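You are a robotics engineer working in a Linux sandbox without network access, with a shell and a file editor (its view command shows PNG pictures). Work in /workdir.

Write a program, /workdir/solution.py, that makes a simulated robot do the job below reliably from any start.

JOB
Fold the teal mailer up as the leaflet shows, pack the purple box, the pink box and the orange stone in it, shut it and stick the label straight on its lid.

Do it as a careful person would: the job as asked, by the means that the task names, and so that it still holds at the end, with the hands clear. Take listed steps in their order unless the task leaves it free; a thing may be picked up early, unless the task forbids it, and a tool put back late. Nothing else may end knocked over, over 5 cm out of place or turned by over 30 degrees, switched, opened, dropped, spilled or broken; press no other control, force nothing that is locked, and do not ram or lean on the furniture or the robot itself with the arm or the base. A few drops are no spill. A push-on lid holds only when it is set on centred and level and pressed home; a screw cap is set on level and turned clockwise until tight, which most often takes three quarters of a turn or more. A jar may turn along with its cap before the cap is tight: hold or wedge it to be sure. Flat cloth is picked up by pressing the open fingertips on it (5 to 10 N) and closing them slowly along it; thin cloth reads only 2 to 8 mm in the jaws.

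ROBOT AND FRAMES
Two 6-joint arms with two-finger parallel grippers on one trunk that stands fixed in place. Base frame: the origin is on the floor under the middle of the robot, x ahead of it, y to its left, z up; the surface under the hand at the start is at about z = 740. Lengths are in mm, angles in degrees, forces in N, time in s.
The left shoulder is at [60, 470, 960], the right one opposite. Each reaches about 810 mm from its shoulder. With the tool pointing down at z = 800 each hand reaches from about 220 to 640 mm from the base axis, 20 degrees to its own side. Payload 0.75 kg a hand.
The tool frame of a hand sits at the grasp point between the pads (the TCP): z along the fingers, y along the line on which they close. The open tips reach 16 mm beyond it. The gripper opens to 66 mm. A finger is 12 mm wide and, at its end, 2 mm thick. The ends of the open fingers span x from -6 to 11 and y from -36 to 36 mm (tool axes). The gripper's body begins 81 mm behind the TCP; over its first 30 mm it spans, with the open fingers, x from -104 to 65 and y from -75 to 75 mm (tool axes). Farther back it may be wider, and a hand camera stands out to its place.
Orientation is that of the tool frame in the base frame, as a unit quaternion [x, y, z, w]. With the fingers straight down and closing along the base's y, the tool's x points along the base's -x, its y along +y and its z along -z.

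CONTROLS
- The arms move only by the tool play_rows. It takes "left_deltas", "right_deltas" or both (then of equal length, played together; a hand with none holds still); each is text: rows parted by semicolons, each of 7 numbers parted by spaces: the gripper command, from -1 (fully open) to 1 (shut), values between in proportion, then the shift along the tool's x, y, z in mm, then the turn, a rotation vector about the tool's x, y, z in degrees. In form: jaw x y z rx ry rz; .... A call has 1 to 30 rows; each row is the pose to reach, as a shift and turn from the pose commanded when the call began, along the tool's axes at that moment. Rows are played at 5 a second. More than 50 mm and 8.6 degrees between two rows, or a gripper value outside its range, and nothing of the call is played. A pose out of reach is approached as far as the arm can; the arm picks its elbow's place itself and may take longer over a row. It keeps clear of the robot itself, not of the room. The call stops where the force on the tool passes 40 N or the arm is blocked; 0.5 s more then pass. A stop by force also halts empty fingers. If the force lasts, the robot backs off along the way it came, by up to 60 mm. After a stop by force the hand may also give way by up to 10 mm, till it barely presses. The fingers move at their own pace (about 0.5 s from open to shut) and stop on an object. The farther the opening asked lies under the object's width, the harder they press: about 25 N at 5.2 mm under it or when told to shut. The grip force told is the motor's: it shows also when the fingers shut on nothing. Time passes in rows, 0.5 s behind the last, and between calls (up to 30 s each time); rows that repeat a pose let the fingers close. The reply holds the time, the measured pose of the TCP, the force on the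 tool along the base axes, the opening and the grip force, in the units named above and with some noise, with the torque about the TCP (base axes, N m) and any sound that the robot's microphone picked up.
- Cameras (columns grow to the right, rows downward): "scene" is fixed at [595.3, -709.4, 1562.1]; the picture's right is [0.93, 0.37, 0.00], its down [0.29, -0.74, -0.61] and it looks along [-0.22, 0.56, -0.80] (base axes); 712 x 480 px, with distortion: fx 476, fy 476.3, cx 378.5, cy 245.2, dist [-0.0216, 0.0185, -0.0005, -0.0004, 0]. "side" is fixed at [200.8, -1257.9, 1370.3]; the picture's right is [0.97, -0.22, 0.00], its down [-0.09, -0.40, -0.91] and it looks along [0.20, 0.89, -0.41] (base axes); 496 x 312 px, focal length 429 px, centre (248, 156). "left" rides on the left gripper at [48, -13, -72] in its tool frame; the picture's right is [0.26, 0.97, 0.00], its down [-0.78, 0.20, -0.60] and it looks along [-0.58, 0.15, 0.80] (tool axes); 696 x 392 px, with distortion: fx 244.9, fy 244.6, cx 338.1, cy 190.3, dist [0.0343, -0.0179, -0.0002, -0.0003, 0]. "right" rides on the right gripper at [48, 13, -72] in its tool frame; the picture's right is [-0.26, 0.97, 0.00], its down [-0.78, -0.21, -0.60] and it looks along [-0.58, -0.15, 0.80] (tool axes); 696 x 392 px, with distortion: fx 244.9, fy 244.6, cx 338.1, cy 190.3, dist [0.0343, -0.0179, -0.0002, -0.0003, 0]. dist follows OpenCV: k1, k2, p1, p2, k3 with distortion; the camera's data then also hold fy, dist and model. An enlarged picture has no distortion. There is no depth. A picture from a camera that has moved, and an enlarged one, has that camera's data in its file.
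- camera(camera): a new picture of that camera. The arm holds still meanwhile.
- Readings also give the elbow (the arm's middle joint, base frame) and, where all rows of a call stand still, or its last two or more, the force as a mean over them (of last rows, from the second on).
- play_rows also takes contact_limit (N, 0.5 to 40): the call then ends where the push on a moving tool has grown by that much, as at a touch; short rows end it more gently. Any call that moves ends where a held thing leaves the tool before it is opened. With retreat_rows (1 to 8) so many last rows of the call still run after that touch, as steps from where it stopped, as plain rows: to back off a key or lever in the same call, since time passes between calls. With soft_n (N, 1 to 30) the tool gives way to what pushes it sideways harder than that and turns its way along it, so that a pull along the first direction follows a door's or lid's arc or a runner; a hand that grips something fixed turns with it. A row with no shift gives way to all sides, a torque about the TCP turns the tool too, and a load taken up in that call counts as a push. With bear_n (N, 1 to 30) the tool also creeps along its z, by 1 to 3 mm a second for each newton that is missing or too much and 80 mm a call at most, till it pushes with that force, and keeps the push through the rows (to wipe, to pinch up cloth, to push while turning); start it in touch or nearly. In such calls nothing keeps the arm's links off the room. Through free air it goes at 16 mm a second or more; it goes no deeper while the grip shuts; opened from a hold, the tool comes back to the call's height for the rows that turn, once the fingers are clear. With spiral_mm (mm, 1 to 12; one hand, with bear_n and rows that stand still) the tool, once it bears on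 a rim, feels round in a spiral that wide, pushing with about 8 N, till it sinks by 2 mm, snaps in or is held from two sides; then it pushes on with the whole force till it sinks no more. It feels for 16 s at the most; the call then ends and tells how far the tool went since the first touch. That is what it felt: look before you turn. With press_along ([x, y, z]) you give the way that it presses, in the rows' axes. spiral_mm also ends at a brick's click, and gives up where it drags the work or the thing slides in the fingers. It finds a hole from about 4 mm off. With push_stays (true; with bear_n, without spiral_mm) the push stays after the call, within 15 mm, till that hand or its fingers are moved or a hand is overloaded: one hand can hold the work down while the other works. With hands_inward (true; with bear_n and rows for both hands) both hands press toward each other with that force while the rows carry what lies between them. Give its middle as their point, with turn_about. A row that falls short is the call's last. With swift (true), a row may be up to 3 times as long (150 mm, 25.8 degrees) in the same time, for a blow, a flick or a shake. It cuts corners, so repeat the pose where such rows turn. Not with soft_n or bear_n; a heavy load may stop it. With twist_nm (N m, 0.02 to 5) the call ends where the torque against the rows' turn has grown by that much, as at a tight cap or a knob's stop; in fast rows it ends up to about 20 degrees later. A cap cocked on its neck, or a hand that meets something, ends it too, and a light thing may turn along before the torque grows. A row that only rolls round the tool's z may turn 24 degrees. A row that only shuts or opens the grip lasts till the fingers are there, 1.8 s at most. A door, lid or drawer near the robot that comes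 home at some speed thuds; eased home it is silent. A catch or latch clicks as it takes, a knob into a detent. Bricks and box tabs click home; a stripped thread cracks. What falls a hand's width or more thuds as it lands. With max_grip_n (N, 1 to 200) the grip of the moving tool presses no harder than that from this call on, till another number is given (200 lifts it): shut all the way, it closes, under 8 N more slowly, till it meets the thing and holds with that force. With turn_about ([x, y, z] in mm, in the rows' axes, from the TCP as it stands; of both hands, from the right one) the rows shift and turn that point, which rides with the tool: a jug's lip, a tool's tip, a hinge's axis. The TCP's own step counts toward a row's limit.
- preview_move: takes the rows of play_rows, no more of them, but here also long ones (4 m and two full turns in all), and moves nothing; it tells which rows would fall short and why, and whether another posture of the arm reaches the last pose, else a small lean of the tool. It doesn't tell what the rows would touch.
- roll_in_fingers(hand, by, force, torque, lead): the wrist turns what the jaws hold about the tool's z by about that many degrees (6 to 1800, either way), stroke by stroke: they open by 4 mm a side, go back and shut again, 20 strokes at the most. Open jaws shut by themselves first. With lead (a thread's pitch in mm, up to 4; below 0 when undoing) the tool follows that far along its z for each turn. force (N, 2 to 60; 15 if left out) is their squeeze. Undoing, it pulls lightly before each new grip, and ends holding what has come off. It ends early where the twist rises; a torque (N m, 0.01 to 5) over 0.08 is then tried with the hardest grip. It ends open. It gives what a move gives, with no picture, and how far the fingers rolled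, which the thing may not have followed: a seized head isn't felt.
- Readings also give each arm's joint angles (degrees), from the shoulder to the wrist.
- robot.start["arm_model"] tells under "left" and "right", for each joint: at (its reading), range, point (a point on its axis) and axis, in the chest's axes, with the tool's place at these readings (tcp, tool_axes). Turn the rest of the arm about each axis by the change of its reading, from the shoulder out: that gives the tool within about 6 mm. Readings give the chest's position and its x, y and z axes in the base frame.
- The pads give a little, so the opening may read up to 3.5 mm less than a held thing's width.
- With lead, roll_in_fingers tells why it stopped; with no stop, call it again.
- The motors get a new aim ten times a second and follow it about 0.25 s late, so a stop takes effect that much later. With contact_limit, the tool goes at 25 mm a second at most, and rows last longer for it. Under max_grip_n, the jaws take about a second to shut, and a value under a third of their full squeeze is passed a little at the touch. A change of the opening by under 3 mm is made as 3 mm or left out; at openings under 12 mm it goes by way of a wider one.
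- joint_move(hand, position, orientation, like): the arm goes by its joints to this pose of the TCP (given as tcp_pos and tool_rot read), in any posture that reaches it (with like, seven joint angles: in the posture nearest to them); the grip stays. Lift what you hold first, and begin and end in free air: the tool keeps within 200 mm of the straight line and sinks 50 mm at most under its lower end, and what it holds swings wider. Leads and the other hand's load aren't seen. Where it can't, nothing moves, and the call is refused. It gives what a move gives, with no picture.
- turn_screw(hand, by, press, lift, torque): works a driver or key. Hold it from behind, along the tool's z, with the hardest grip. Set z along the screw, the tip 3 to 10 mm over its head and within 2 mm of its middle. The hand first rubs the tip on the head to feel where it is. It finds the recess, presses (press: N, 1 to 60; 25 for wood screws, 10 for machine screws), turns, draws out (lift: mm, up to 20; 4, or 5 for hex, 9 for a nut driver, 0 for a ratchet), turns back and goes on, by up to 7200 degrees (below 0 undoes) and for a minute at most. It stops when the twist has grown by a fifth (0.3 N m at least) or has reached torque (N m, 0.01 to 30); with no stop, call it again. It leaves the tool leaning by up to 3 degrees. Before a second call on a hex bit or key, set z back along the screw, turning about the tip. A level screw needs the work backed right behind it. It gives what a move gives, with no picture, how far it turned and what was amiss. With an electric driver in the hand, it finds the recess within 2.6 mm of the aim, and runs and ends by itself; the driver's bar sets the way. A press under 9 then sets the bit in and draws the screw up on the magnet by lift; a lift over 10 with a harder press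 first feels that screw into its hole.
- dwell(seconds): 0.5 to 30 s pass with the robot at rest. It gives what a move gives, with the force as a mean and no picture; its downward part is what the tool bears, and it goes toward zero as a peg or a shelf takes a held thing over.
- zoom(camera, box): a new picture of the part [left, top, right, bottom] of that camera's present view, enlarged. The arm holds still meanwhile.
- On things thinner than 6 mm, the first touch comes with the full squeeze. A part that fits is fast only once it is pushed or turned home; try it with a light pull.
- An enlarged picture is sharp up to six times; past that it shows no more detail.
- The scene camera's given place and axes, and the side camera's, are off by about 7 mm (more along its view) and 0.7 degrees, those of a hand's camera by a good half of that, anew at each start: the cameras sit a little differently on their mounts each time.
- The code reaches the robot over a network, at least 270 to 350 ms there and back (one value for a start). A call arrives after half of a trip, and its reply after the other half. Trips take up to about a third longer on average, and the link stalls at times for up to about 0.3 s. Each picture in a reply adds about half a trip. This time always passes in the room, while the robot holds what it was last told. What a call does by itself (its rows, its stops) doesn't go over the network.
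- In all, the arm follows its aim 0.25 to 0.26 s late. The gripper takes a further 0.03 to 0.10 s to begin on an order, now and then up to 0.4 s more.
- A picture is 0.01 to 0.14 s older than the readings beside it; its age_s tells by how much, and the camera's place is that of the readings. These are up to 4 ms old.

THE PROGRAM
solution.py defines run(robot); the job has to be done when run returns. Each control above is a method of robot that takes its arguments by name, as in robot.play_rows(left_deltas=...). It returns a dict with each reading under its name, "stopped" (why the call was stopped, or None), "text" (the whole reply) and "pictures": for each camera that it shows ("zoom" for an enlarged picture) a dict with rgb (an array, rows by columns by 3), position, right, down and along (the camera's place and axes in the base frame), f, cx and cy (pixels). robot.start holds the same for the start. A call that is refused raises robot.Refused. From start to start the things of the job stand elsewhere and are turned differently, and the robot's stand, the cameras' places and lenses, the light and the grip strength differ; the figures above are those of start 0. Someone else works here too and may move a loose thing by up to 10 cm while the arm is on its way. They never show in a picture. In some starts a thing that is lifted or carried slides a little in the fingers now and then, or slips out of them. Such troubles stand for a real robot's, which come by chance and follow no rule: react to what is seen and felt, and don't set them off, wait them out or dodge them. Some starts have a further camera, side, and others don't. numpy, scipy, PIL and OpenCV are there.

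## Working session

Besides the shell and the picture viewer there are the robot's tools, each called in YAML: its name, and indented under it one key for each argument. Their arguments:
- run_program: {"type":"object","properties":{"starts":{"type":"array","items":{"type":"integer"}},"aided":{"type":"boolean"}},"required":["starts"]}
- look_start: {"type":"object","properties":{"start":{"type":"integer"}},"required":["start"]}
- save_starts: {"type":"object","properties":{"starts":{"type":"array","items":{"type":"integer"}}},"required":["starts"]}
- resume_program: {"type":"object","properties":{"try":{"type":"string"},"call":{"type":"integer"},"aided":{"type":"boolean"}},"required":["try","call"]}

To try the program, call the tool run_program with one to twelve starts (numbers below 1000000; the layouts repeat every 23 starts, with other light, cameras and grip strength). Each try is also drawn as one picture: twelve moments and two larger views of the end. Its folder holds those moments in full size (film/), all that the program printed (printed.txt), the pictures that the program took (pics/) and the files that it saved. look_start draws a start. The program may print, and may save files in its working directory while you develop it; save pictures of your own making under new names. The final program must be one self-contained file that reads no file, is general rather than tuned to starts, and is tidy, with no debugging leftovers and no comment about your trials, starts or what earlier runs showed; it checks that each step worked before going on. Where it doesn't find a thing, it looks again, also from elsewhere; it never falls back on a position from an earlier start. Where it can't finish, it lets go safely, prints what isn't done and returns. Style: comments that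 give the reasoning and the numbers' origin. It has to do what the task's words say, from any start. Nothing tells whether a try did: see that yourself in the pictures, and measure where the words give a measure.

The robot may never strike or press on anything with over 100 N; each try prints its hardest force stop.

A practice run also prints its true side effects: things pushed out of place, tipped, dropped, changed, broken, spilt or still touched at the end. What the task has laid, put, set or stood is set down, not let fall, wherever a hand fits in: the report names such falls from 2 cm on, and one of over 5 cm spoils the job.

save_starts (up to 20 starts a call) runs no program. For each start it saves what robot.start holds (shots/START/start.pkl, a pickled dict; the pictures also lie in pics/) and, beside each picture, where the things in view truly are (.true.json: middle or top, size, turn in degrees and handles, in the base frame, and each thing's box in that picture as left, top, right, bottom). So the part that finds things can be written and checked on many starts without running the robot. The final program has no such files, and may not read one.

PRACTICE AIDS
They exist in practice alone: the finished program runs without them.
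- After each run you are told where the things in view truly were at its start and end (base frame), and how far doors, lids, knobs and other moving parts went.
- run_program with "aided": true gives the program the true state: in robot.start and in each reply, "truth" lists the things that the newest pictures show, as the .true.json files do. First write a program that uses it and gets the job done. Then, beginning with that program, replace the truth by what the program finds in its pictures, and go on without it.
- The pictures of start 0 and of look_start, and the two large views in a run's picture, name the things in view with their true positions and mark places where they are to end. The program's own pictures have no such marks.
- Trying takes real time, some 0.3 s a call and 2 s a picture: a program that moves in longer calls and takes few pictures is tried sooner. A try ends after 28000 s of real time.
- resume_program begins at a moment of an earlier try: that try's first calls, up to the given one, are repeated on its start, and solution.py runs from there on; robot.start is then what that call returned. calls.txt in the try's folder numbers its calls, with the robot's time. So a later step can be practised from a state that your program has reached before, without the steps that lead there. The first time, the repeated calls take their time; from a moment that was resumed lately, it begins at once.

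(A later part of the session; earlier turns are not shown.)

```bash
cd /workdir && ./L 4 480
```

```text
/workdir/runs/118_start0
    507 label [ 1. -1.  0.] (array([ -3.4, -10.7,  -3. ]), np.float64(-1.0))
    507 plan bring the label 25r
axes [[-0.9  0.  -0.5]
 [-0.2  0.9  0.4]
 [ 0.4  0.5 -0.7]] [[-0.9  0.  -0.5]
 [-0.4  0.6  0.7]
 [ 0.3  0.8 -0.6]]
    511 grip r A [434.9  41.3  90.1] B [434.9  41.3  90.1] lag [-0.9 -5.  -4. ] F [2. 1. 1.] o 0.0 23.5
-90.0
HOVER 521
    stuck [19.9 15.  60.6] -0.5 0.36
45 tray[-7. -3.  1.]0.4 [14.7 -3.5 91. ] -90.0 [800.0, 863.0] [ 62.2 -35.3 119.7]
    stuck [11.9 13.5 60.6] -0.5 0.37
  moved tray[-7. -3.  1.]0.4 [ 6.7 -3.6 91. ] -90.0 [800.0, 862.0] [ 55.  -35.5 119.5]
    stuck [20.4 10.  60.6] -1.0 0.39
35 tray[-7. -3.  1.]0.4 [14.7 -0.5 87. ] -91.0 [801.0, 853.0] [ 62.4 -35.3 110.3]
    stuck [12.4 10.  60.6] -1.0 0.36
  moved tray[-7. -3.  1.]0.4 [ 6.7 -0.6 87. ] -91.0 [801.0, 853.0] [ 54.5 -35.5 110.4]
    stuck [22.   0.5 60.6] -4.0 0.41
25 tray[-7. -3.  1.]0.4 [15.7  1.5 82. ] -92.0 [801.0, 843.0] [ 63.8 -34.2  99.7]
    stuck [19.4 10.  60.6] 5.5 0.4
  moved tray[-7. -3.  1.]0.4 [ 7.7  2.5 82. ] -92.0 [801.0, 844.0] [ 55.2 -33.8 101.1]
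    stuck [20.5  2.  60.6] -4.0 0.53
17 tray[-7. -3.  1.]0.4 [14.7  1.5 78. ] -92.0 [801.0, 835.0] [ 62.1 -34.9  92.2]
    stuck [12.5  3.5 60.6] -4.0 0.51
  moved tray[-7. -3.  1.]0.4 [ 6.7  2.4 78. ] -92.0 [801.0, 834.0] [ 54.1 -34.4  91.8]
    stuck [20.   2.5 60.6] -2.0 0.55
10 tray[-7. -3.  1.]0.4 [13.7  2.5 75. ] -92.0 [801.0, 828.0] [ 61.5 -34.1  85.5]
    stuck [12.5  3.  60.6] -3.5 0.55
  moved tray[-7. -3.  1.]0.4 [ 6.7  2.4 75. ] -92.0 [801.0, 828.0] [ 54.2 -33.6  85.7]
    stuck [21.   1.5 60.6] -1.5 0.59
5 tray[-7. -3.  1.]0.4 [14.7  1.5 70. ] -92.0 [799.0, 821.0] [ 63.  -34.5  78.4]
    stuck [14.5  4.  60.6] -2.0 0.59
  moved tray[-13.  -1.   1.]0.4 [ 8.7  3.5 72. ] -92.0 [801.0, 823.0] [ 55.8 -32.9  80.2]
    stuck [17.5  0.5 60.6] -1.5 0.62
0 tray[-10.  -4.   1.]0.4 [12.7  0.5 68. ] -91.0 [797.0, 819.0] [ 60.1 -35.7  75.9]
    stuck [13.   3.5 60.6] -2.0 0.61
  moved tray[-14.  -1.   1.]0.4 [ 7.7  3.5 68. ] -92.0 [797.0, 819.0] [ 55.1 -33.4  75.8]
```

View /workdir/m.png

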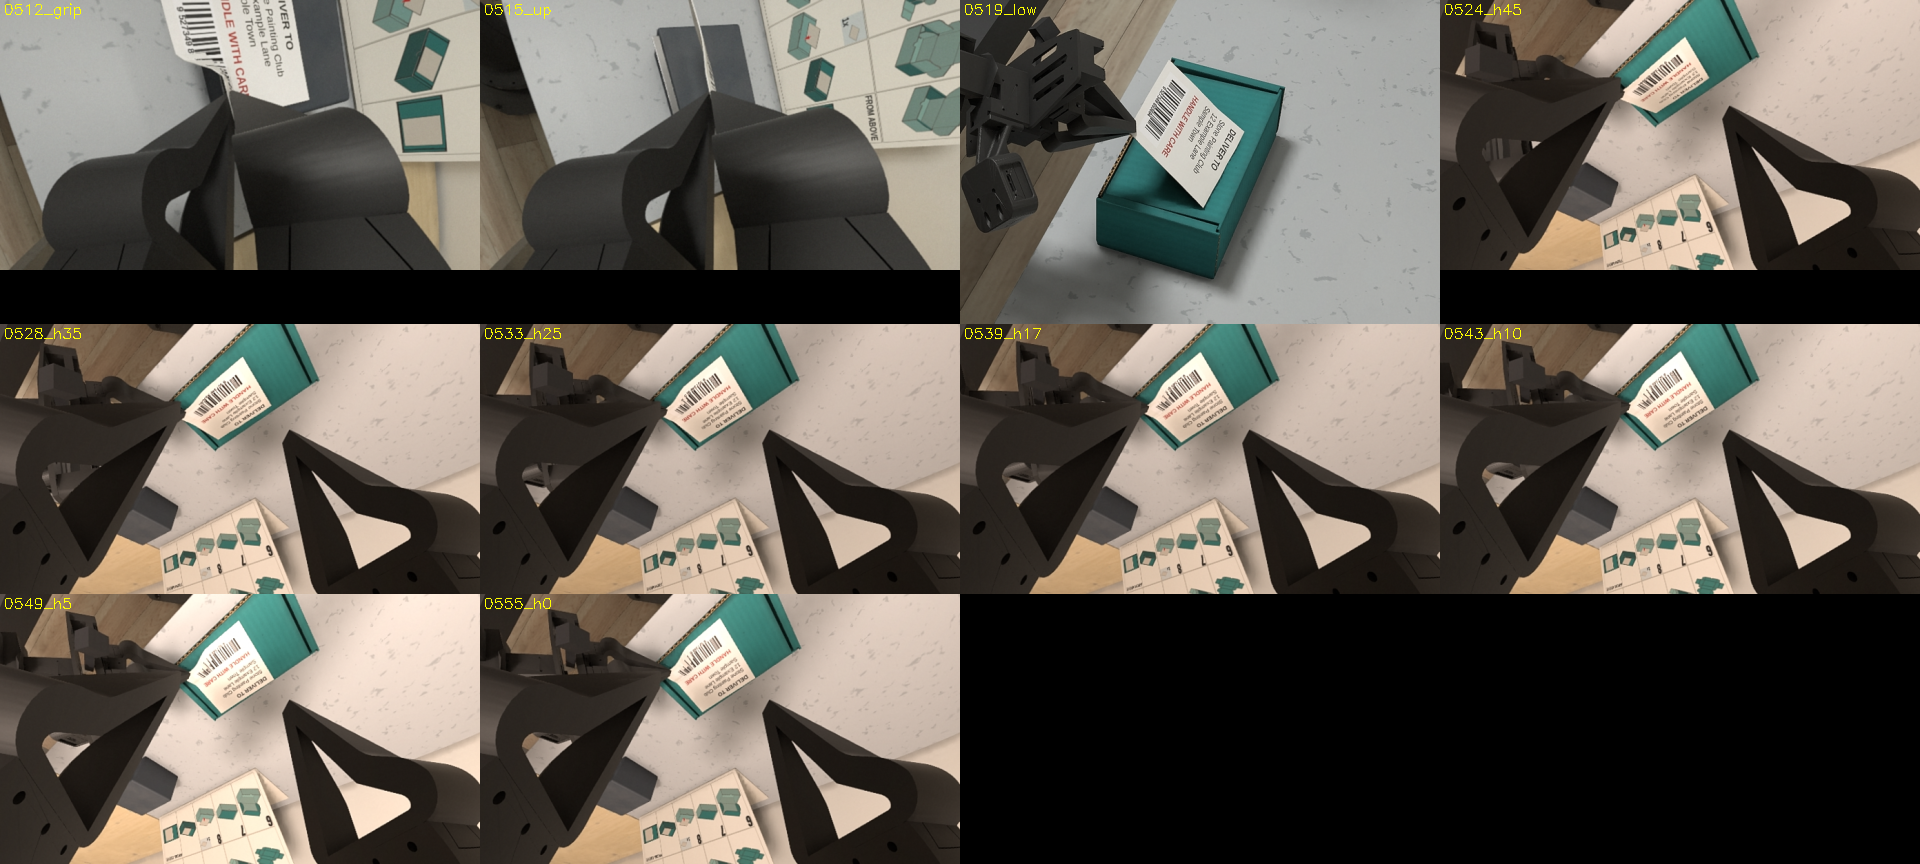

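```bash
cd /workdir && wc -l src/*.py && cat src/j_label.py
```

```text
   352 src/a_base.py
   378 src/b_see.py
   164 src/b_things.py
    85 src/c_cal.py
   249 src/d_shape.py
   129 src/e_survey.py
   158 src/f_goods.py
   158 src/g_carry.py
   497 src/h_fold.py
   159 src/i_lid.py
   119 src/j_label.py
    85 src/k_job.py
   175 src/z_dev.py
  2708 total


# ---------------------------------------------------------------- the label

TAB = 38                 # its free edge bends up about a line this far in
LID = 59.6               # the shut lid's face above the table
STUCK_AT = 18            # the label's middle along the lid, a little to the right as in the leaflet


def label_station(middle, axes, corner, bend, skew, roll, opening=0.0, depth=0.0):
    """The hand at a front corner of the flat label, with that corner bent up into the plane of the pads.

    The fingers lie in that plane, turned by skew from straight ahead. Open jaws have their lower finger under the flat corner."""
    plane = axes @ turned(vec(-bend, 0, 0))
    under = max(0.0, TAB * sind(bend) + 5 - opening / 2) if opening else 0.0
    tip = middle + axes @ vec(corner * 39, TAB - LABEL[1] / 2, 0) + plane @ vec(0, 16 - TAB + depth, -under)
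    return tip, plane @ about_z(-skew) @ tool_axes(vec(0, 1, 0), UP) @ about_z(roll), jaw_for(opening)


def label_ways(mailer, label):
    """Ways to peel the label off by a corner, which alone frees it, and to lay it on the lid."""
    feeder, lid = (vec(*label.middle[:2], FEED), label.axes), (mailer.at(STUCK_AT, 0, LID + 1), mailer.axes)
    for corner, skew, roll, take, lay in itertools.product((1, -1), (-15, 0, 15, 30, 45, 60, 75), (0, 180), (20, 30, 40, 50, 60), (30, 40, 50)):
        hold = (corner, take, -corner * skew, roll)
        opening, depth = min(66, 2 * TAB * sind(take) + 14), TAB * (1 - cosd(take))
        grip, laid = label_station(*feeder, *hold), label_station(*lid, corner, lay, -corner * skew, roll)
        yield (take + lay + abs(skew - 15)) / 10, [label_station(*feeder, *hold, opening, depth - 45), label_station(*feeder, *hold, opening, depth),
                                                   grip, raised(grip, 90), raised(laid, 100), laid, backed(laid, 40, jaw_for(20))]


def find_stuck_label(views, mailer):
    """Where the white label lies on the teal lid, and how well it matched."""
    def evidence(points):
        return vote([view.seen(-view.card, points + UP * (TABLE + LID + 2)) for view in views])

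    pattern = [(-1, oblong(*LABEL / 2 + (8, 3))), (1, oblong(*LABEL / 2)), (0.1, oblong(*LABEL / 2 - 7))]
    _, place, yaw = match(evidence, [pattern], region(mailer.at(STUCK_AT, 0, 0), 35), mailer.yaw + np.arange(-30, 31, 3), 2)
    score, place, yaw = match(evidence, [pattern], region(place, 4), yaw + np.arange(-3, 3.1, 0.5), 0.5)
    return Thing((*place, TABLE + LID + 1), yaw, (*LABEL, 1)), score


class Labeller(Closer):
    def tack_ways(self, side, mailer):
        """Ways to press the shut fingers on the middle of the label."""
        spot = mailer.at(STUCK_AT, 10, LID + 1)
        home = unit((self.arms[side].points[1] - spot) * (1, 1, 0))
        for heading, lean, roll in itertools.product((0, -40, 40, -80, 80), (10, 25, 40), (0, 90, -90)):
            station = (spot, leaning(about_z(heading) @ home, lean, 0, roll), SHUT)
            yield lean / 8 + abs(heading) / 40, [raised(station, 60), station]

    def plan_label(self, mailer):
        """One hand brings the label; the other tacks it down, or it would stay on the finger."""
        ways = list(label_ways(mailer, self.things["label"]))
        return cheapest(self.pair(side, ways, [*PANELS, "label"], self.tack_ways(other_side(side), mailer), PANELS, [mailer]) for side in SIDES)

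    def spot_label(self):
        middle, side = self.things["label"].middle, side_of(self.things["label"])
        self.park(other_side(side))
        for distance in (230, 330):
            label, score = find_label(self.peer(side, middle, distance), region(middle, 130))
            if score > FOUND:
                self.things.update(label=label, feeder=feeder_of(label))
                return
        raise Trouble("the label is not on its feeder")

    def lay_label(self):
        self.spot_label()
        side, stations, tack = self.staged(self.plan_label, "bring the label")
        _, at, grip, up, over, laid, _ = stations
        helper = other_side(side)
        self.approach(side, stations)
        self.go(side, [at], step=8, settle=True)
        self.go(side, [grip] * 4, step=5, glide=True, max_grip_n=200)
        self.go(side, [raised(grip, 25)], step=3)
        self.go(side, [up], step=8)
        self.travel(side, over)
        # The label slides on the lid until it is pressed, so it can be put straight first.
        for tries_left in (3, 2, 1, 0):
            self.go(side, [raised(laid, 10)], step=15)
            self.go(side, [laid], step=4, settle=True)
            label, score = find_stuck_label([self.peer(helper, tack[1][0], 220, 25)], self.mailer)
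            if score < FOUND:
                raise Trouble("the label has not come along")
            wanted, turn = self.mailer.at(STUCK_AT, 0, LID + 1), wrap(self.mailer.yaw - label.yaw)
            off = self.mailer.local(label.middle) - self.mailer.local(wanted)
            if not tries_left or (abs(off[0]) < 6 and abs(off[1]) < 1.5 and abs(turn) < 1.5):
                break
            self.go(side, [raised(laid, 10)], step=5)
            laid = (wanted + about_z(turn) @ (laid[0] - label.middle), about_z(turn) @ laid[1], SHUT)
        self.press(helper, tack)
        self.go(side, [backed(laid, 0, jaw_for(10))] * 3)
        self.go(side, [backed(laid, 40, jaw_for(10))], step=3)
        self.lift_off(helper)
        self.park(side)
        del self.things["label"]

    def smooth_ways(self, side):
        """Ways to dab the whole label, from the middle outwards. Wiping would drag the light box along."""
        spots = sorted(itertools.product((-41, -21, 0, 21, 41), (-33, 0, 33)), key=lambda spot: (abs(spot[1]), abs(spot[0])))
        for cost, (_, (_, R, _)) in self.tack_ways(side, self.mailer):
            dabs = [(self.mailer.at(STUCK_AT + x, y, LID + 1), R, SHUT) for x, y in spots]
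            yield cost + 40 * (1 + R[2, 2]), [raised(dabs[0], 60)] + dabs

    def smooth(self):
        self.locate()
        _, side, stations = cheapest((cost, side, stations) for side in SIDES
                                     for cost, stations in [self.best(side, self.smooth_ways(side), self.around(side, PANELS, others=[]))])
        if stations is None:
            raise Trouble("the hands have no room to press the label on")
        self.approach(side, stations)
        for dab in stations[1:]:
            pressed = self.arms[side].pushing(dab, -12 * UP)
            self.go(side, [raised(dab, 8), dab, pressed, pressed, pressed], step=8, free=False)
            self.go(side, [dab, raised(dab, 8)], step=8, free=False)
        self.go(side, [raised(dab, 70)])
        self.see_shut()
        label, score = find_stuck_label([self.peer(side, self.mailer.at(STUCK_AT, 0, LID), 220)], self.mailer)
        if score < FOUND or abs(wrap(label.yaw - self.mailer.yaw)) > 5:
            raise Trouble("the label does not sit straight on the lid")
```

```bash
cd /workdir && cat src/k_job.py && cat x.py && cat src/z_dev.py
```

```text
# ---------------------------------------------------------------- the job

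class Job(Labeller):
    def plan_finish(self, mailer):
        """The cost of all the work on the lid and the label."""
        total = 0
        for side in ("right", "left"):
            total += self.plan_wing(mailer, side)[0] if total < np.inf else 0
            mailer = mailer.folded({"wing " + TAG_OF[side]: 92})
        for plan, shape in ((lambda m: self.plan_lid(m, flap_ways), {}), (lambda m: self.plan_lid(m, shut_ways), {"flap": 52}),
                            (self.plan_label, CLOSED)):
            total += plan(mailer.folded(shape))[0] if total < np.inf else 0
        return total,

    def place_tray(self):
        """Best is a place that suits the rest of the job too, so that the packed box need not be moved again."""
        def plan(mailer):
            cost = self.plan_packing(mailer)
            return cost + (min(self.plan_finish(mailer)[0], 220) if cost < np.inf else 0),

        self.staged(plan, "pack the box", 200)

    def steps(self):
        """What is done, how, and which creases have to be measured anew if it goes wrong."""
        steps = [("finding the things", self.survey, None),
                 ("folding up a first ear", self.make_handle, ["back ear L", "back ear R"])]
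        steps += [(f"folding the {name}", partial(self.crease, name), [name])
                  for name in ("back ear L", "back ear R", "front", "front ear L", "front ear R", "outer L", "outer R")]
        steps += [("fetching the goods", self.fetch, []),
                  ("raising the walls and rolling the sides", self.build_tray, ["back", *branch("outer L"), *branch("outer R")]),
                  ("placing the tray", self.place_tray, [])]
        steps += [(f"packing the {name}", partial(self.pack, name), []) for name in BERTHS]
        steps += [("placing the packed tray", partial(self.staged, self.plan_finish, "finish the box", 190), [])]
        steps += [(f"folding the lid's {side} wing", partial(self.fold_wing, side), ["wing " + TAG_OF[side]]) for side in ("right", "left")]
        return steps + [("folding the flap", self.fold_flap, ["flap"]), ("shutting the lid", self.shut, ["lid", "flap"]),
                        ("laying the label on the lid", self.lay_label, []), ("pressing the label on", self.smooth, [])]

    def withdraw(self):
        """Set down what is carried, let go, and take both hands up and aside."""
        for side, arm in self.arms.items():
            tip, R = arm.tip()
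            try:
                if self.load and arm.jaw == SHUT and arm.opening > 10:
                    self.go(side, [(vec(*tip[:2], TABLE + 6), R)], step=10, free=False, contact_limit=12)
            except Trouble:
                pass         # it has touched down
        self.load = None
        for side, arm in self.arms.items():
            here = arm.tip() + (jaw_for(arm.opening + 20 * (arm.opening > 1)),)
            try:
                if here[0][2] < TABLE + 230:
                    self.go(side, [here] * 3 + [backed(here, 50), raised(backed(here, 50), 30)], step=12, free=False, max_grip_n=200)
            except Trouble:
                pass         # it is as far back as it reaches
        for side in SIDES:
            try:
                self.park(side)
            except Trouble:
                pass         # it stays where it was stopped

    def attempt(self, words, step, creases):
        """Do a step, trying up to four times. Returns whether it has worked."""
        for count in range(4):
            try:
                if count and creases is not None:
                    self.locate(*creases)
                step()
                return True
            except (Trouble, self.robot.Refused) as trouble:
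                print(f"While {words}: {trouble}.")
                self.withdraw()
        return False


def run(robot):
    job = Job(robot)
    steps = job.steps()
    for k, step in enumerate(steps):
        if not job.attempt(*step):
            print("Not done:", "; ".join(words for words, _, _ in steps[k:]) + ".")
            return
    job.withdraw()
    print("The mailer is folded, packed, shut and labelled.")
def run(robot):
    global JOB; J=JOB=self=restore(robot,'116_start0/ck_20.pkl')
    for s,a in J.arms.items(): a.take(robot.start)
    self.spot_label()
    side, stations, tack = self.staged(self.plan_label, "bring the label")
    _, at, grip, up, over, laid, _ = stations
    log('axes',self.mailer.axes.T@grip[1],self.mailer.axes.T@laid[1])
    helper = other_side(side)
    self.approach(side, stations)
    self.go(side, [at], step=8, settle=True)
    self.go(side, [grip] * 4, step=5, glide=True, max_grip_n=200); note(J,side,'grip')
    os.makedirs('s',exist_ok=True)
    def pic(cam,tag):
        v=self.look(cam); cv2.imwrite(f's/{J.n:04d}_{tag}.png',v.rgb[...,::-1]); dump(J,tag,views=[v],mailer=J.mailer,tip=J.arms[side].tip()); return v
    pic(side,'grip')
    self.go(side, [raised(grip, 25)], step=3)
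    self.go(side, [up], step=8); pic(side,'up')
    shift=self.mailer.axes@vec(5,-10,0)
    laid=(laid[0]+shift,)+laid[1:]
    self.travel(side, raised(laid,100))
    self.go(side,[raised(laid,45)],step=8); snap(J,'low'); log(J.truth['label']['yaw'])
    self.peer(helper, tack[1][0], 260, 25)
    save(J,'h'); log('HOVER',J.n)
    for h in (45,35,25,17,10,5,0):
        self.go(side,[raised(laid,h)],step=8,settle=True)
        v=pic(helper,f'h{h}'); l,sc=find_stuck_label([v],J.mailer); log(h,true_tray(J),J.mailer.local(vec(*J.truth['label']['centre'])),J.truth['label']['yaw'],J.truth['label']['foot_top_z'],J.mailer.local(J.arms[side].tip()[0]))
        if h<60:
            self.go(side,[(raised(laid,h)[0]+self.mailer.axes@vec(-8,0,0),)+laid[1:]],step=4,settle=True)
            v=self.look(helper); l,sc=find_stuck_label([v],J.mailer); log('  moved',true_tray(J),J.mailer.local(vec(*J.truth['label']['centre'])),J.truth['label']['yaw'],J.truth['label']['foot_top_z'],J.mailer.local(J.arms[side].tip()[0]))


# ---------------------------------------------------------------- development only
import pickle, os, sys, time, traceback
np.set_printoptions(precision=1, suppress=True, linewidth=220)
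LOG = open('log.txt', 'a', buffering=1)
def log(*a): print(*a, file=LOG)
TN={'front':'front wall','back':'back wall','lid':'lid','flap':'tuck flap'}
for t,w in (('L','left'),('R','right')):
    TN.update({f'front ear {t}':f'{w} front ear',f'back ear {t}':f'{w} back ear',f'outer {t}':f'{w} outer wall',f'top {t}':f'{w} wall top',f'inner {t}':f'{w} inner wall',f'wing {t}':f'{w} lid wing'})
SHORT={k:''.join(w[0] for w in k.split()) if ' ' in k else k[:2] for k in TN}
WATCH=set(); TRACE=set(); PREVIEW=set()
def hook(cls,name):
    def deco(f):
        old=getattr(cls,name) if isinstance(cls,type) else globals()[name]
        new=lambda *a,**k: f(old,*a,**k)
        if isinstance(cls,type): setattr(cls,name,new)
        else: globals()[name]=new
    return deco
@hook(Rig,'call')
def _(old,J,name,**k):
    if name=='play_rows' and PREVIEW&{f.name for f in traceback.extract_stack()}:
        p=J.robot.preview_move(**{a:b for a,b in k.items() if 'deltas' in a}); J.n+=1; log('  preview',J.n,p['text'][:400])
    r=old(J,name,**k); J.n=getattr(J,'n',0)+1
    if 'out of reach' in r['text']: log('  reach:',r['text'][:300],{s:(a.q.round(),a.q_aim.round()) for s,a in J.arms.items()})
    if r.get('stopped') or r.get('heard') or 'out of reach' in r['text']: log('  !',J.n,r.get('stopped'),r.get('heard'),'reach'*('out of reach' in r['text']))
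    if 'truth' in r:
        J.truth=getattr(J,'truth',{})
        for t in r['truth']: J.truth[t['name'].replace('teal mailer ','')]=dict(t,n=J.n)
    return r
def keep(v): return dict({k:getattr(v,k) for k in ('p','R','f','centre','dist','readings')},png=cv2.imencode('.png',v.rgb)[1],white=getattr(v,'white',1.0))
@hook(View,'balance')
def _(old,v,w): v.white=w; old(v,w)
def dump(J,tag,**k):
    if 'DRY' in globals(): return
    os.makedirs('v',exist_ok=True); pickle.dump(dict(_pack(k),truth=getattr(J,'truth',None),n=J.n),open(f'v/{J.n:04d}_{tag}.pkl','wb'))
def _pack(v):
    if isinstance(v,View): return keep(v)
    if type(v).__name__ in globals() and isinstance(globals()[type(v).__name__],type) and type(v).__module__==_pack.__module__: return ('__obj',type(v).__name__,_pack(v.__dict__))
    if isinstance(v,dict): return {k:_pack(x) for k,x in v.items()}
    if type(v) in (list,tuple): return type(v)(_pack(x) for x in v)
    return v
def START0(): return dict(pickle.load(open('/workdir/shots/22/start.pkl','rb')))
def _unpack(v):
    if type(v) is tuple and len(v)==3 and isinstance(v[0],str) and v[0]=='__obj':
        o=globals()[v[1]].__new__(globals()[v[1]]); o.__dict__.update(_unpack(v[2])); return o
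    if isinstance(v,dict) and 'png' in v:
        w=View(dict(rgb=cv2.imdecode(v['png'],1),position=v['p'],right=v['R'][:,0],down=v['R'][:,1],along=v['R'][:,2],f=v['f'][0],fy=v['f'][1],cx=v['centre'][0]+.5,cy=v['centre'][1]+.5,dist=v['dist']),v['white']); w.readings=v['readings']; w.fingers=w.readings and finger_mask(Arm(w.readings[0],START0()),w); return w
    if isinstance(v,dict): return {k:_unpack(x) for k,x in v.items()}
    if type(v) in (list,tuple): return type(v)(_unpack(x) for x in v)
    return v
def save(J,name):
    pickle.dump(_pack({k:v for k,v in J.__dict__.items() if k not in ('robot','reply')}),open(f'ck_{name}.pkl','wb'))
def restore(robot,path):
    J=Job(robot); fresh=J.arms; J.__dict__.update(_unpack(pickle.load(open('/workdir/runs/'+path,'rb'))))
    for s,a in J.arms.items(): a.__dict__.update({k:v for k,v in fresh[s].__dict__.items() if k not in a.__dict__})
    return J
def pose(m): return f'({m.x:.0f},{m.y:.0f},{m.yaw:.0f})'
def shape(J):
    T=getattr(J,'truth',{}); out=[]
    for k,a in J.mailer.angles.items():
        t=T.get(TN[k]); t=t['now'] if t and 'now' in t and t['n']>=J.n-6 else None
        if abs(a-J.__dict__.setdefault('told',{}).get(k,0))>3 or (t is not None and abs(t-a)>4): out.append(f"{SHORT[k]}{a:.0f}"+(f"/{t:.0f}" if t is not None else '')); J.told[k]=a
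    return ' '.join(out)
def off(J):
    t=getattr(J,'truth',{}).get('teal mailer')
    return f"e({J.mailer.x-t['centre'][0]:.1f},{J.mailer.y-t['centre'][1]:.1f},{wrap(J.mailer.yaw-t['yaw']):.1f})" if t else ''
def snap(J,tag='',centre=None,size=200):
    if 'DRY' in globals(): return
    if not hasattr(J,'scene0'): w=View(J.call('camera',camera='scene')['pictures']['scene']); J.scene0=(w.p,w.R,w.f,w.centre)
    p,R,f,c=J.scene0; q=((J.mailer.at(0,20,50) if centre is None else centre)-p)@R; u=q[:2]/q[2]*f+c; h=size*f[0]/q[2]
    reply=J.reply; r=J.call('zoom',camera='scene',box=[int(v) for v in (max(0,u[0]-h),max(0,u[1]-h*.7),min(712,u[0]+h),min(480,u[1]+h*.7))]); J.reply=reply
    os.makedirs('s',exist_ok=True); cv2.imwrite(f's/{J.n:04d}_{tag}.png',np.asarray(r['pictures']['zoom']['rgb'])[...,::-1])
def note(J,side,tag):
    a=J.arms[side]; t,R=a.tip(); m=J.mailer
    A,B=sorted((m.local(t+s*R[:,1]*a.opening/2) for s in (1,-1)),key=lambda p:-np.hypot(*p[:2]))
    log('   ',J.n,tag,side[0],'A',A,'B',B,'lag',m.axes.T@(t-a.aim()[0]),'F',(m.axes.T@a.force).round(),'o',a.opening,J.reply.get(side+'_gripper_force'))
SPLIT=set()
def true_tray(J):
    t=getattr(J,'truth',{}).get('teal mailer')
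    return f"tray{J.mailer.local(vec(*t['centre'])).round()}{wrap(t['yaw']-J.mailer.yaw):.1f}" if t and t['n']==J.n else ''
@hook(Rig,'go')
def _(old,J,side,stations,*a,**k):
    fr=sys._getframe(2); name=fr.f_code.co_name; tag=f'{name}{fr.f_lineno-fr.f_code.co_firstlineno}'
    for part in [[s] for s in stations] if tag in SPLIT else [stations]:
        try: old(J,side,part,*a,**k)
        finally:
            if name in WATCH or name in TRACE: note(J,side,tag)
        if name in WATCH: snap(J,tag); T=getattr(J,"truth",{}); log("        ",true_tray(J),*[f"{SHORT[k]}{T[v]['now']:.0f}" for k,v in TN.items() if v in T and T[v]['n']==J.n and abs(T[v].get('now',0))>3])
FITS=[]; PLAYS=[]
@hook(Rig,'play')
def _(old,J,side,path,settle=False,from_reading=False,free=True,**k):
    a=J.arms[side]; rec=dict(side=side,free=free,fr=from_reading,q0=a.q.copy(),aim0=a.q_aim.copy(),cmd0=a.q_command.copy(),path=np.array([p[0] for p in path]),extra=a.extra_lead.copy(),load=bool(J.load))
    old(J,side,path,False,from_reading,free,**k)
    if 'DRY' not in globals():
        PLAYS.append(dict(rec,n=J.n,q=a.q.copy(),aim=a.q_aim.copy(),cmd=a.q_command.copy(),lag=a.tip()[0]-a.aim()[0],force=a.force,settle=settle,error=a.error.copy(),way=a.way.copy()))
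        if len(PLAYS)%10==0: pickle.dump(PLAYS,open('plays.pkl','wb'))
    if settle and np.linalg.norm(a.tip()[0]-a.aim()[0])>1.2: J.play(side,path[-1:],from_reading=True)
@hook(None,'fit_mailer')
def _(old,m,views,loose,*a):
    r=old(m,views,loose,*a)
    if loose: FITS.append((m,views,r[2]['good'],r[2]['share']))
    return r
@hook(Surveyor,'locate')
def _(old,J,*creases,**k):
    FITS.clear(); before=J.mailer
    try: old(J,*creases,**k)
    finally:
        if FITS:
            log('   ',J.n,'loc',pose(J.mailer),f'd{np.hypot(before.x-J.mailer.x,before.y-J.mailer.y):.0f}',off(J),' '.join(f'{g}:{s:.2f}' for _,_,g,s in FITS if s>=max(f[3] for f in FITS)-1e-9 or (g,s)==FITS[0][2:]),shape(J))
            dump(J,'loc',before=before,after=J.mailer,views=FITS[0][1],creases=creases)
@hook(Surveyor,'take_stock')
def _(old,J,views):
    r=old(J,views); T=getattr(J,'truth',{}); dump(J,'stock',views=views,mailer=J.mailer)
    log('   ',J.n,'stock',pose(J.mailer),off(J),np.array(J.table).ravel().round(),r,*[f"{n[:4]}{(t.middle-T[n]['centre'])[:2].round()}" if n in T else f'{n[:4]}{t.middle[:2].round()}' for n,t in J.things.items() if n!='feeder']); return r
@hook(Porter,'recognise')
def _(old,J,view,name):
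    before=J.things[name]; r=old(J,view,name); t=getattr(J,'truth',{}).get(name); th=J.things[name]; dump(J,'rec',view=view,name=name,before=before)
    if 'DRY' not in globals(): log('   ',J.n,'rec',name,r and round(r),t and ((th.middle-t['centre']).round(1),round(wrap(th.yaw-t['yaw']-90*('stone' in name),180),1)))
    return r
@hook(Porter,'shift')
def _(old,J,name,berth): log('   ',J.n,'shift',name,J.things[name].middle[:2].round(),'->',berth.middle[:2].round()); old(J,name,berth)
@hook(Porter,'shove')
def _(old,J,name): log('   ',J.n,'shove',name); old(J,name)
@hook(Mover,'carry')
def _(old,J,goal): log('   ',J.n,'carry',pose(J.mailer),'->',pose(goal)); old(J,goal)
@hook(Mover,'take_hold')
def _(old,J,side,*a):
    try: old(J,side,*a)
    finally:
        if 'take_hold' in TRACE or sys._getframe(2).f_code.co_name=='carry': log('   ',J.n,'hold',side,J.mailer.local(J.arms[side].tip()[0]).round(),J.arms[side].opening)
@hook(Mover,'staged')
def _(old,J,plan,purpose,*a):
    costs=[]
    def p(m):
        r=plan(m)
        if m is J.mailer: costs.append(f'{r[0]:.0f}'+(r[1][0] if len(r)>1 and isinstance(r[1],str) else ''))
        return r
    try: return old(J,p,purpose,*a)
    finally: log('   ',J.n,'plan',purpose,*costs)
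@hook(None,'find_stuck_label')
def _(old,views,m):
    th,sc=old(views,m); log('    stuck',m.local(th.middle),round(wrap(th.yaw-m.yaw),1),round(sc,2)); dump(JOB,'stuck',views=views,mailer=m); return th,sc
@hook(Labeller,'spot_label')
def _(old,J):
    before=J.things['label']; old(J); t=getattr(J,'truth',{}).get('label'); th=J.things['label']
    log('   ',J.n,'label',(th.middle-before.middle).round(),t and ((th.middle-t['centre']).round(1),round(wrap(th.yaw-t['yaw']),1)))
@hook(Job,'withdraw')
def _(old,J):
    e=sys.exc_info()[1]
    if e:
        log('  TROUBLE',J.n,e,[f.name for f in traceback.extract_tb(e.__traceback__) if f.name not in ('_','<lambda>','attempt')]); snap(J,'trouble'); J.troubles=getattr(J,'troubles',0)+1
        if J.troubles>=MOST: raise Enough
    old(J)
class Enough(Exception): pass
MOST=99
def dev(robot,start=None,until=99,most=99,watch='',trace=''):
    """start: 'NNN_startN/K' resumes at step K"""
    global JOB,MOST; MOST=most; WATCH.update(watch.split()); TRACE.update(trace.split())
    first=int(start.split('/')[1]) if start else 0
    J=JOB=restore(robot,start.replace('/','/ck_')+'.pkl') if start else Job(robot); J.n=getattr(J,'n',0); J.troubles=0
    if start and 'DRY' not in globals():
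        for s,a in J.arms.items(): a.take(robot.start)
    try:
        for k,step in list(enumerate(J.steps()))[first:until]:
            save(J,k); log(f'STEP {k} @{J.n} {step[0]} t={J.reply.get("t",0):.0f} cpu={time.process_time():.0f}')
            if not J.attempt(*step): log('GAVE UP'); return J
        save(J,k+1); log(f'END {k+1} @{J.n}'); J.withdraw()
    except Enough: pass
    except Exception as e: log('CRASH Error',repr(e),[f'{f.name}:{f.lineno}' for f in traceback.extract_tb(e.__traceback__)][-7:],traceback.extract_tb(e.__traceback__)[-1].line)
    return J
@hook(Folder,'brace')
def _(old,J,side,*a): old(J,side,*a); J.holder=side; save(J,'r'); log(f'BRACED @{J.n} {side}')
@hook(Folder,'bend_back')
def _(old,J): old(J); save(J,'b'); log(f'BENT @{J.n}')
```

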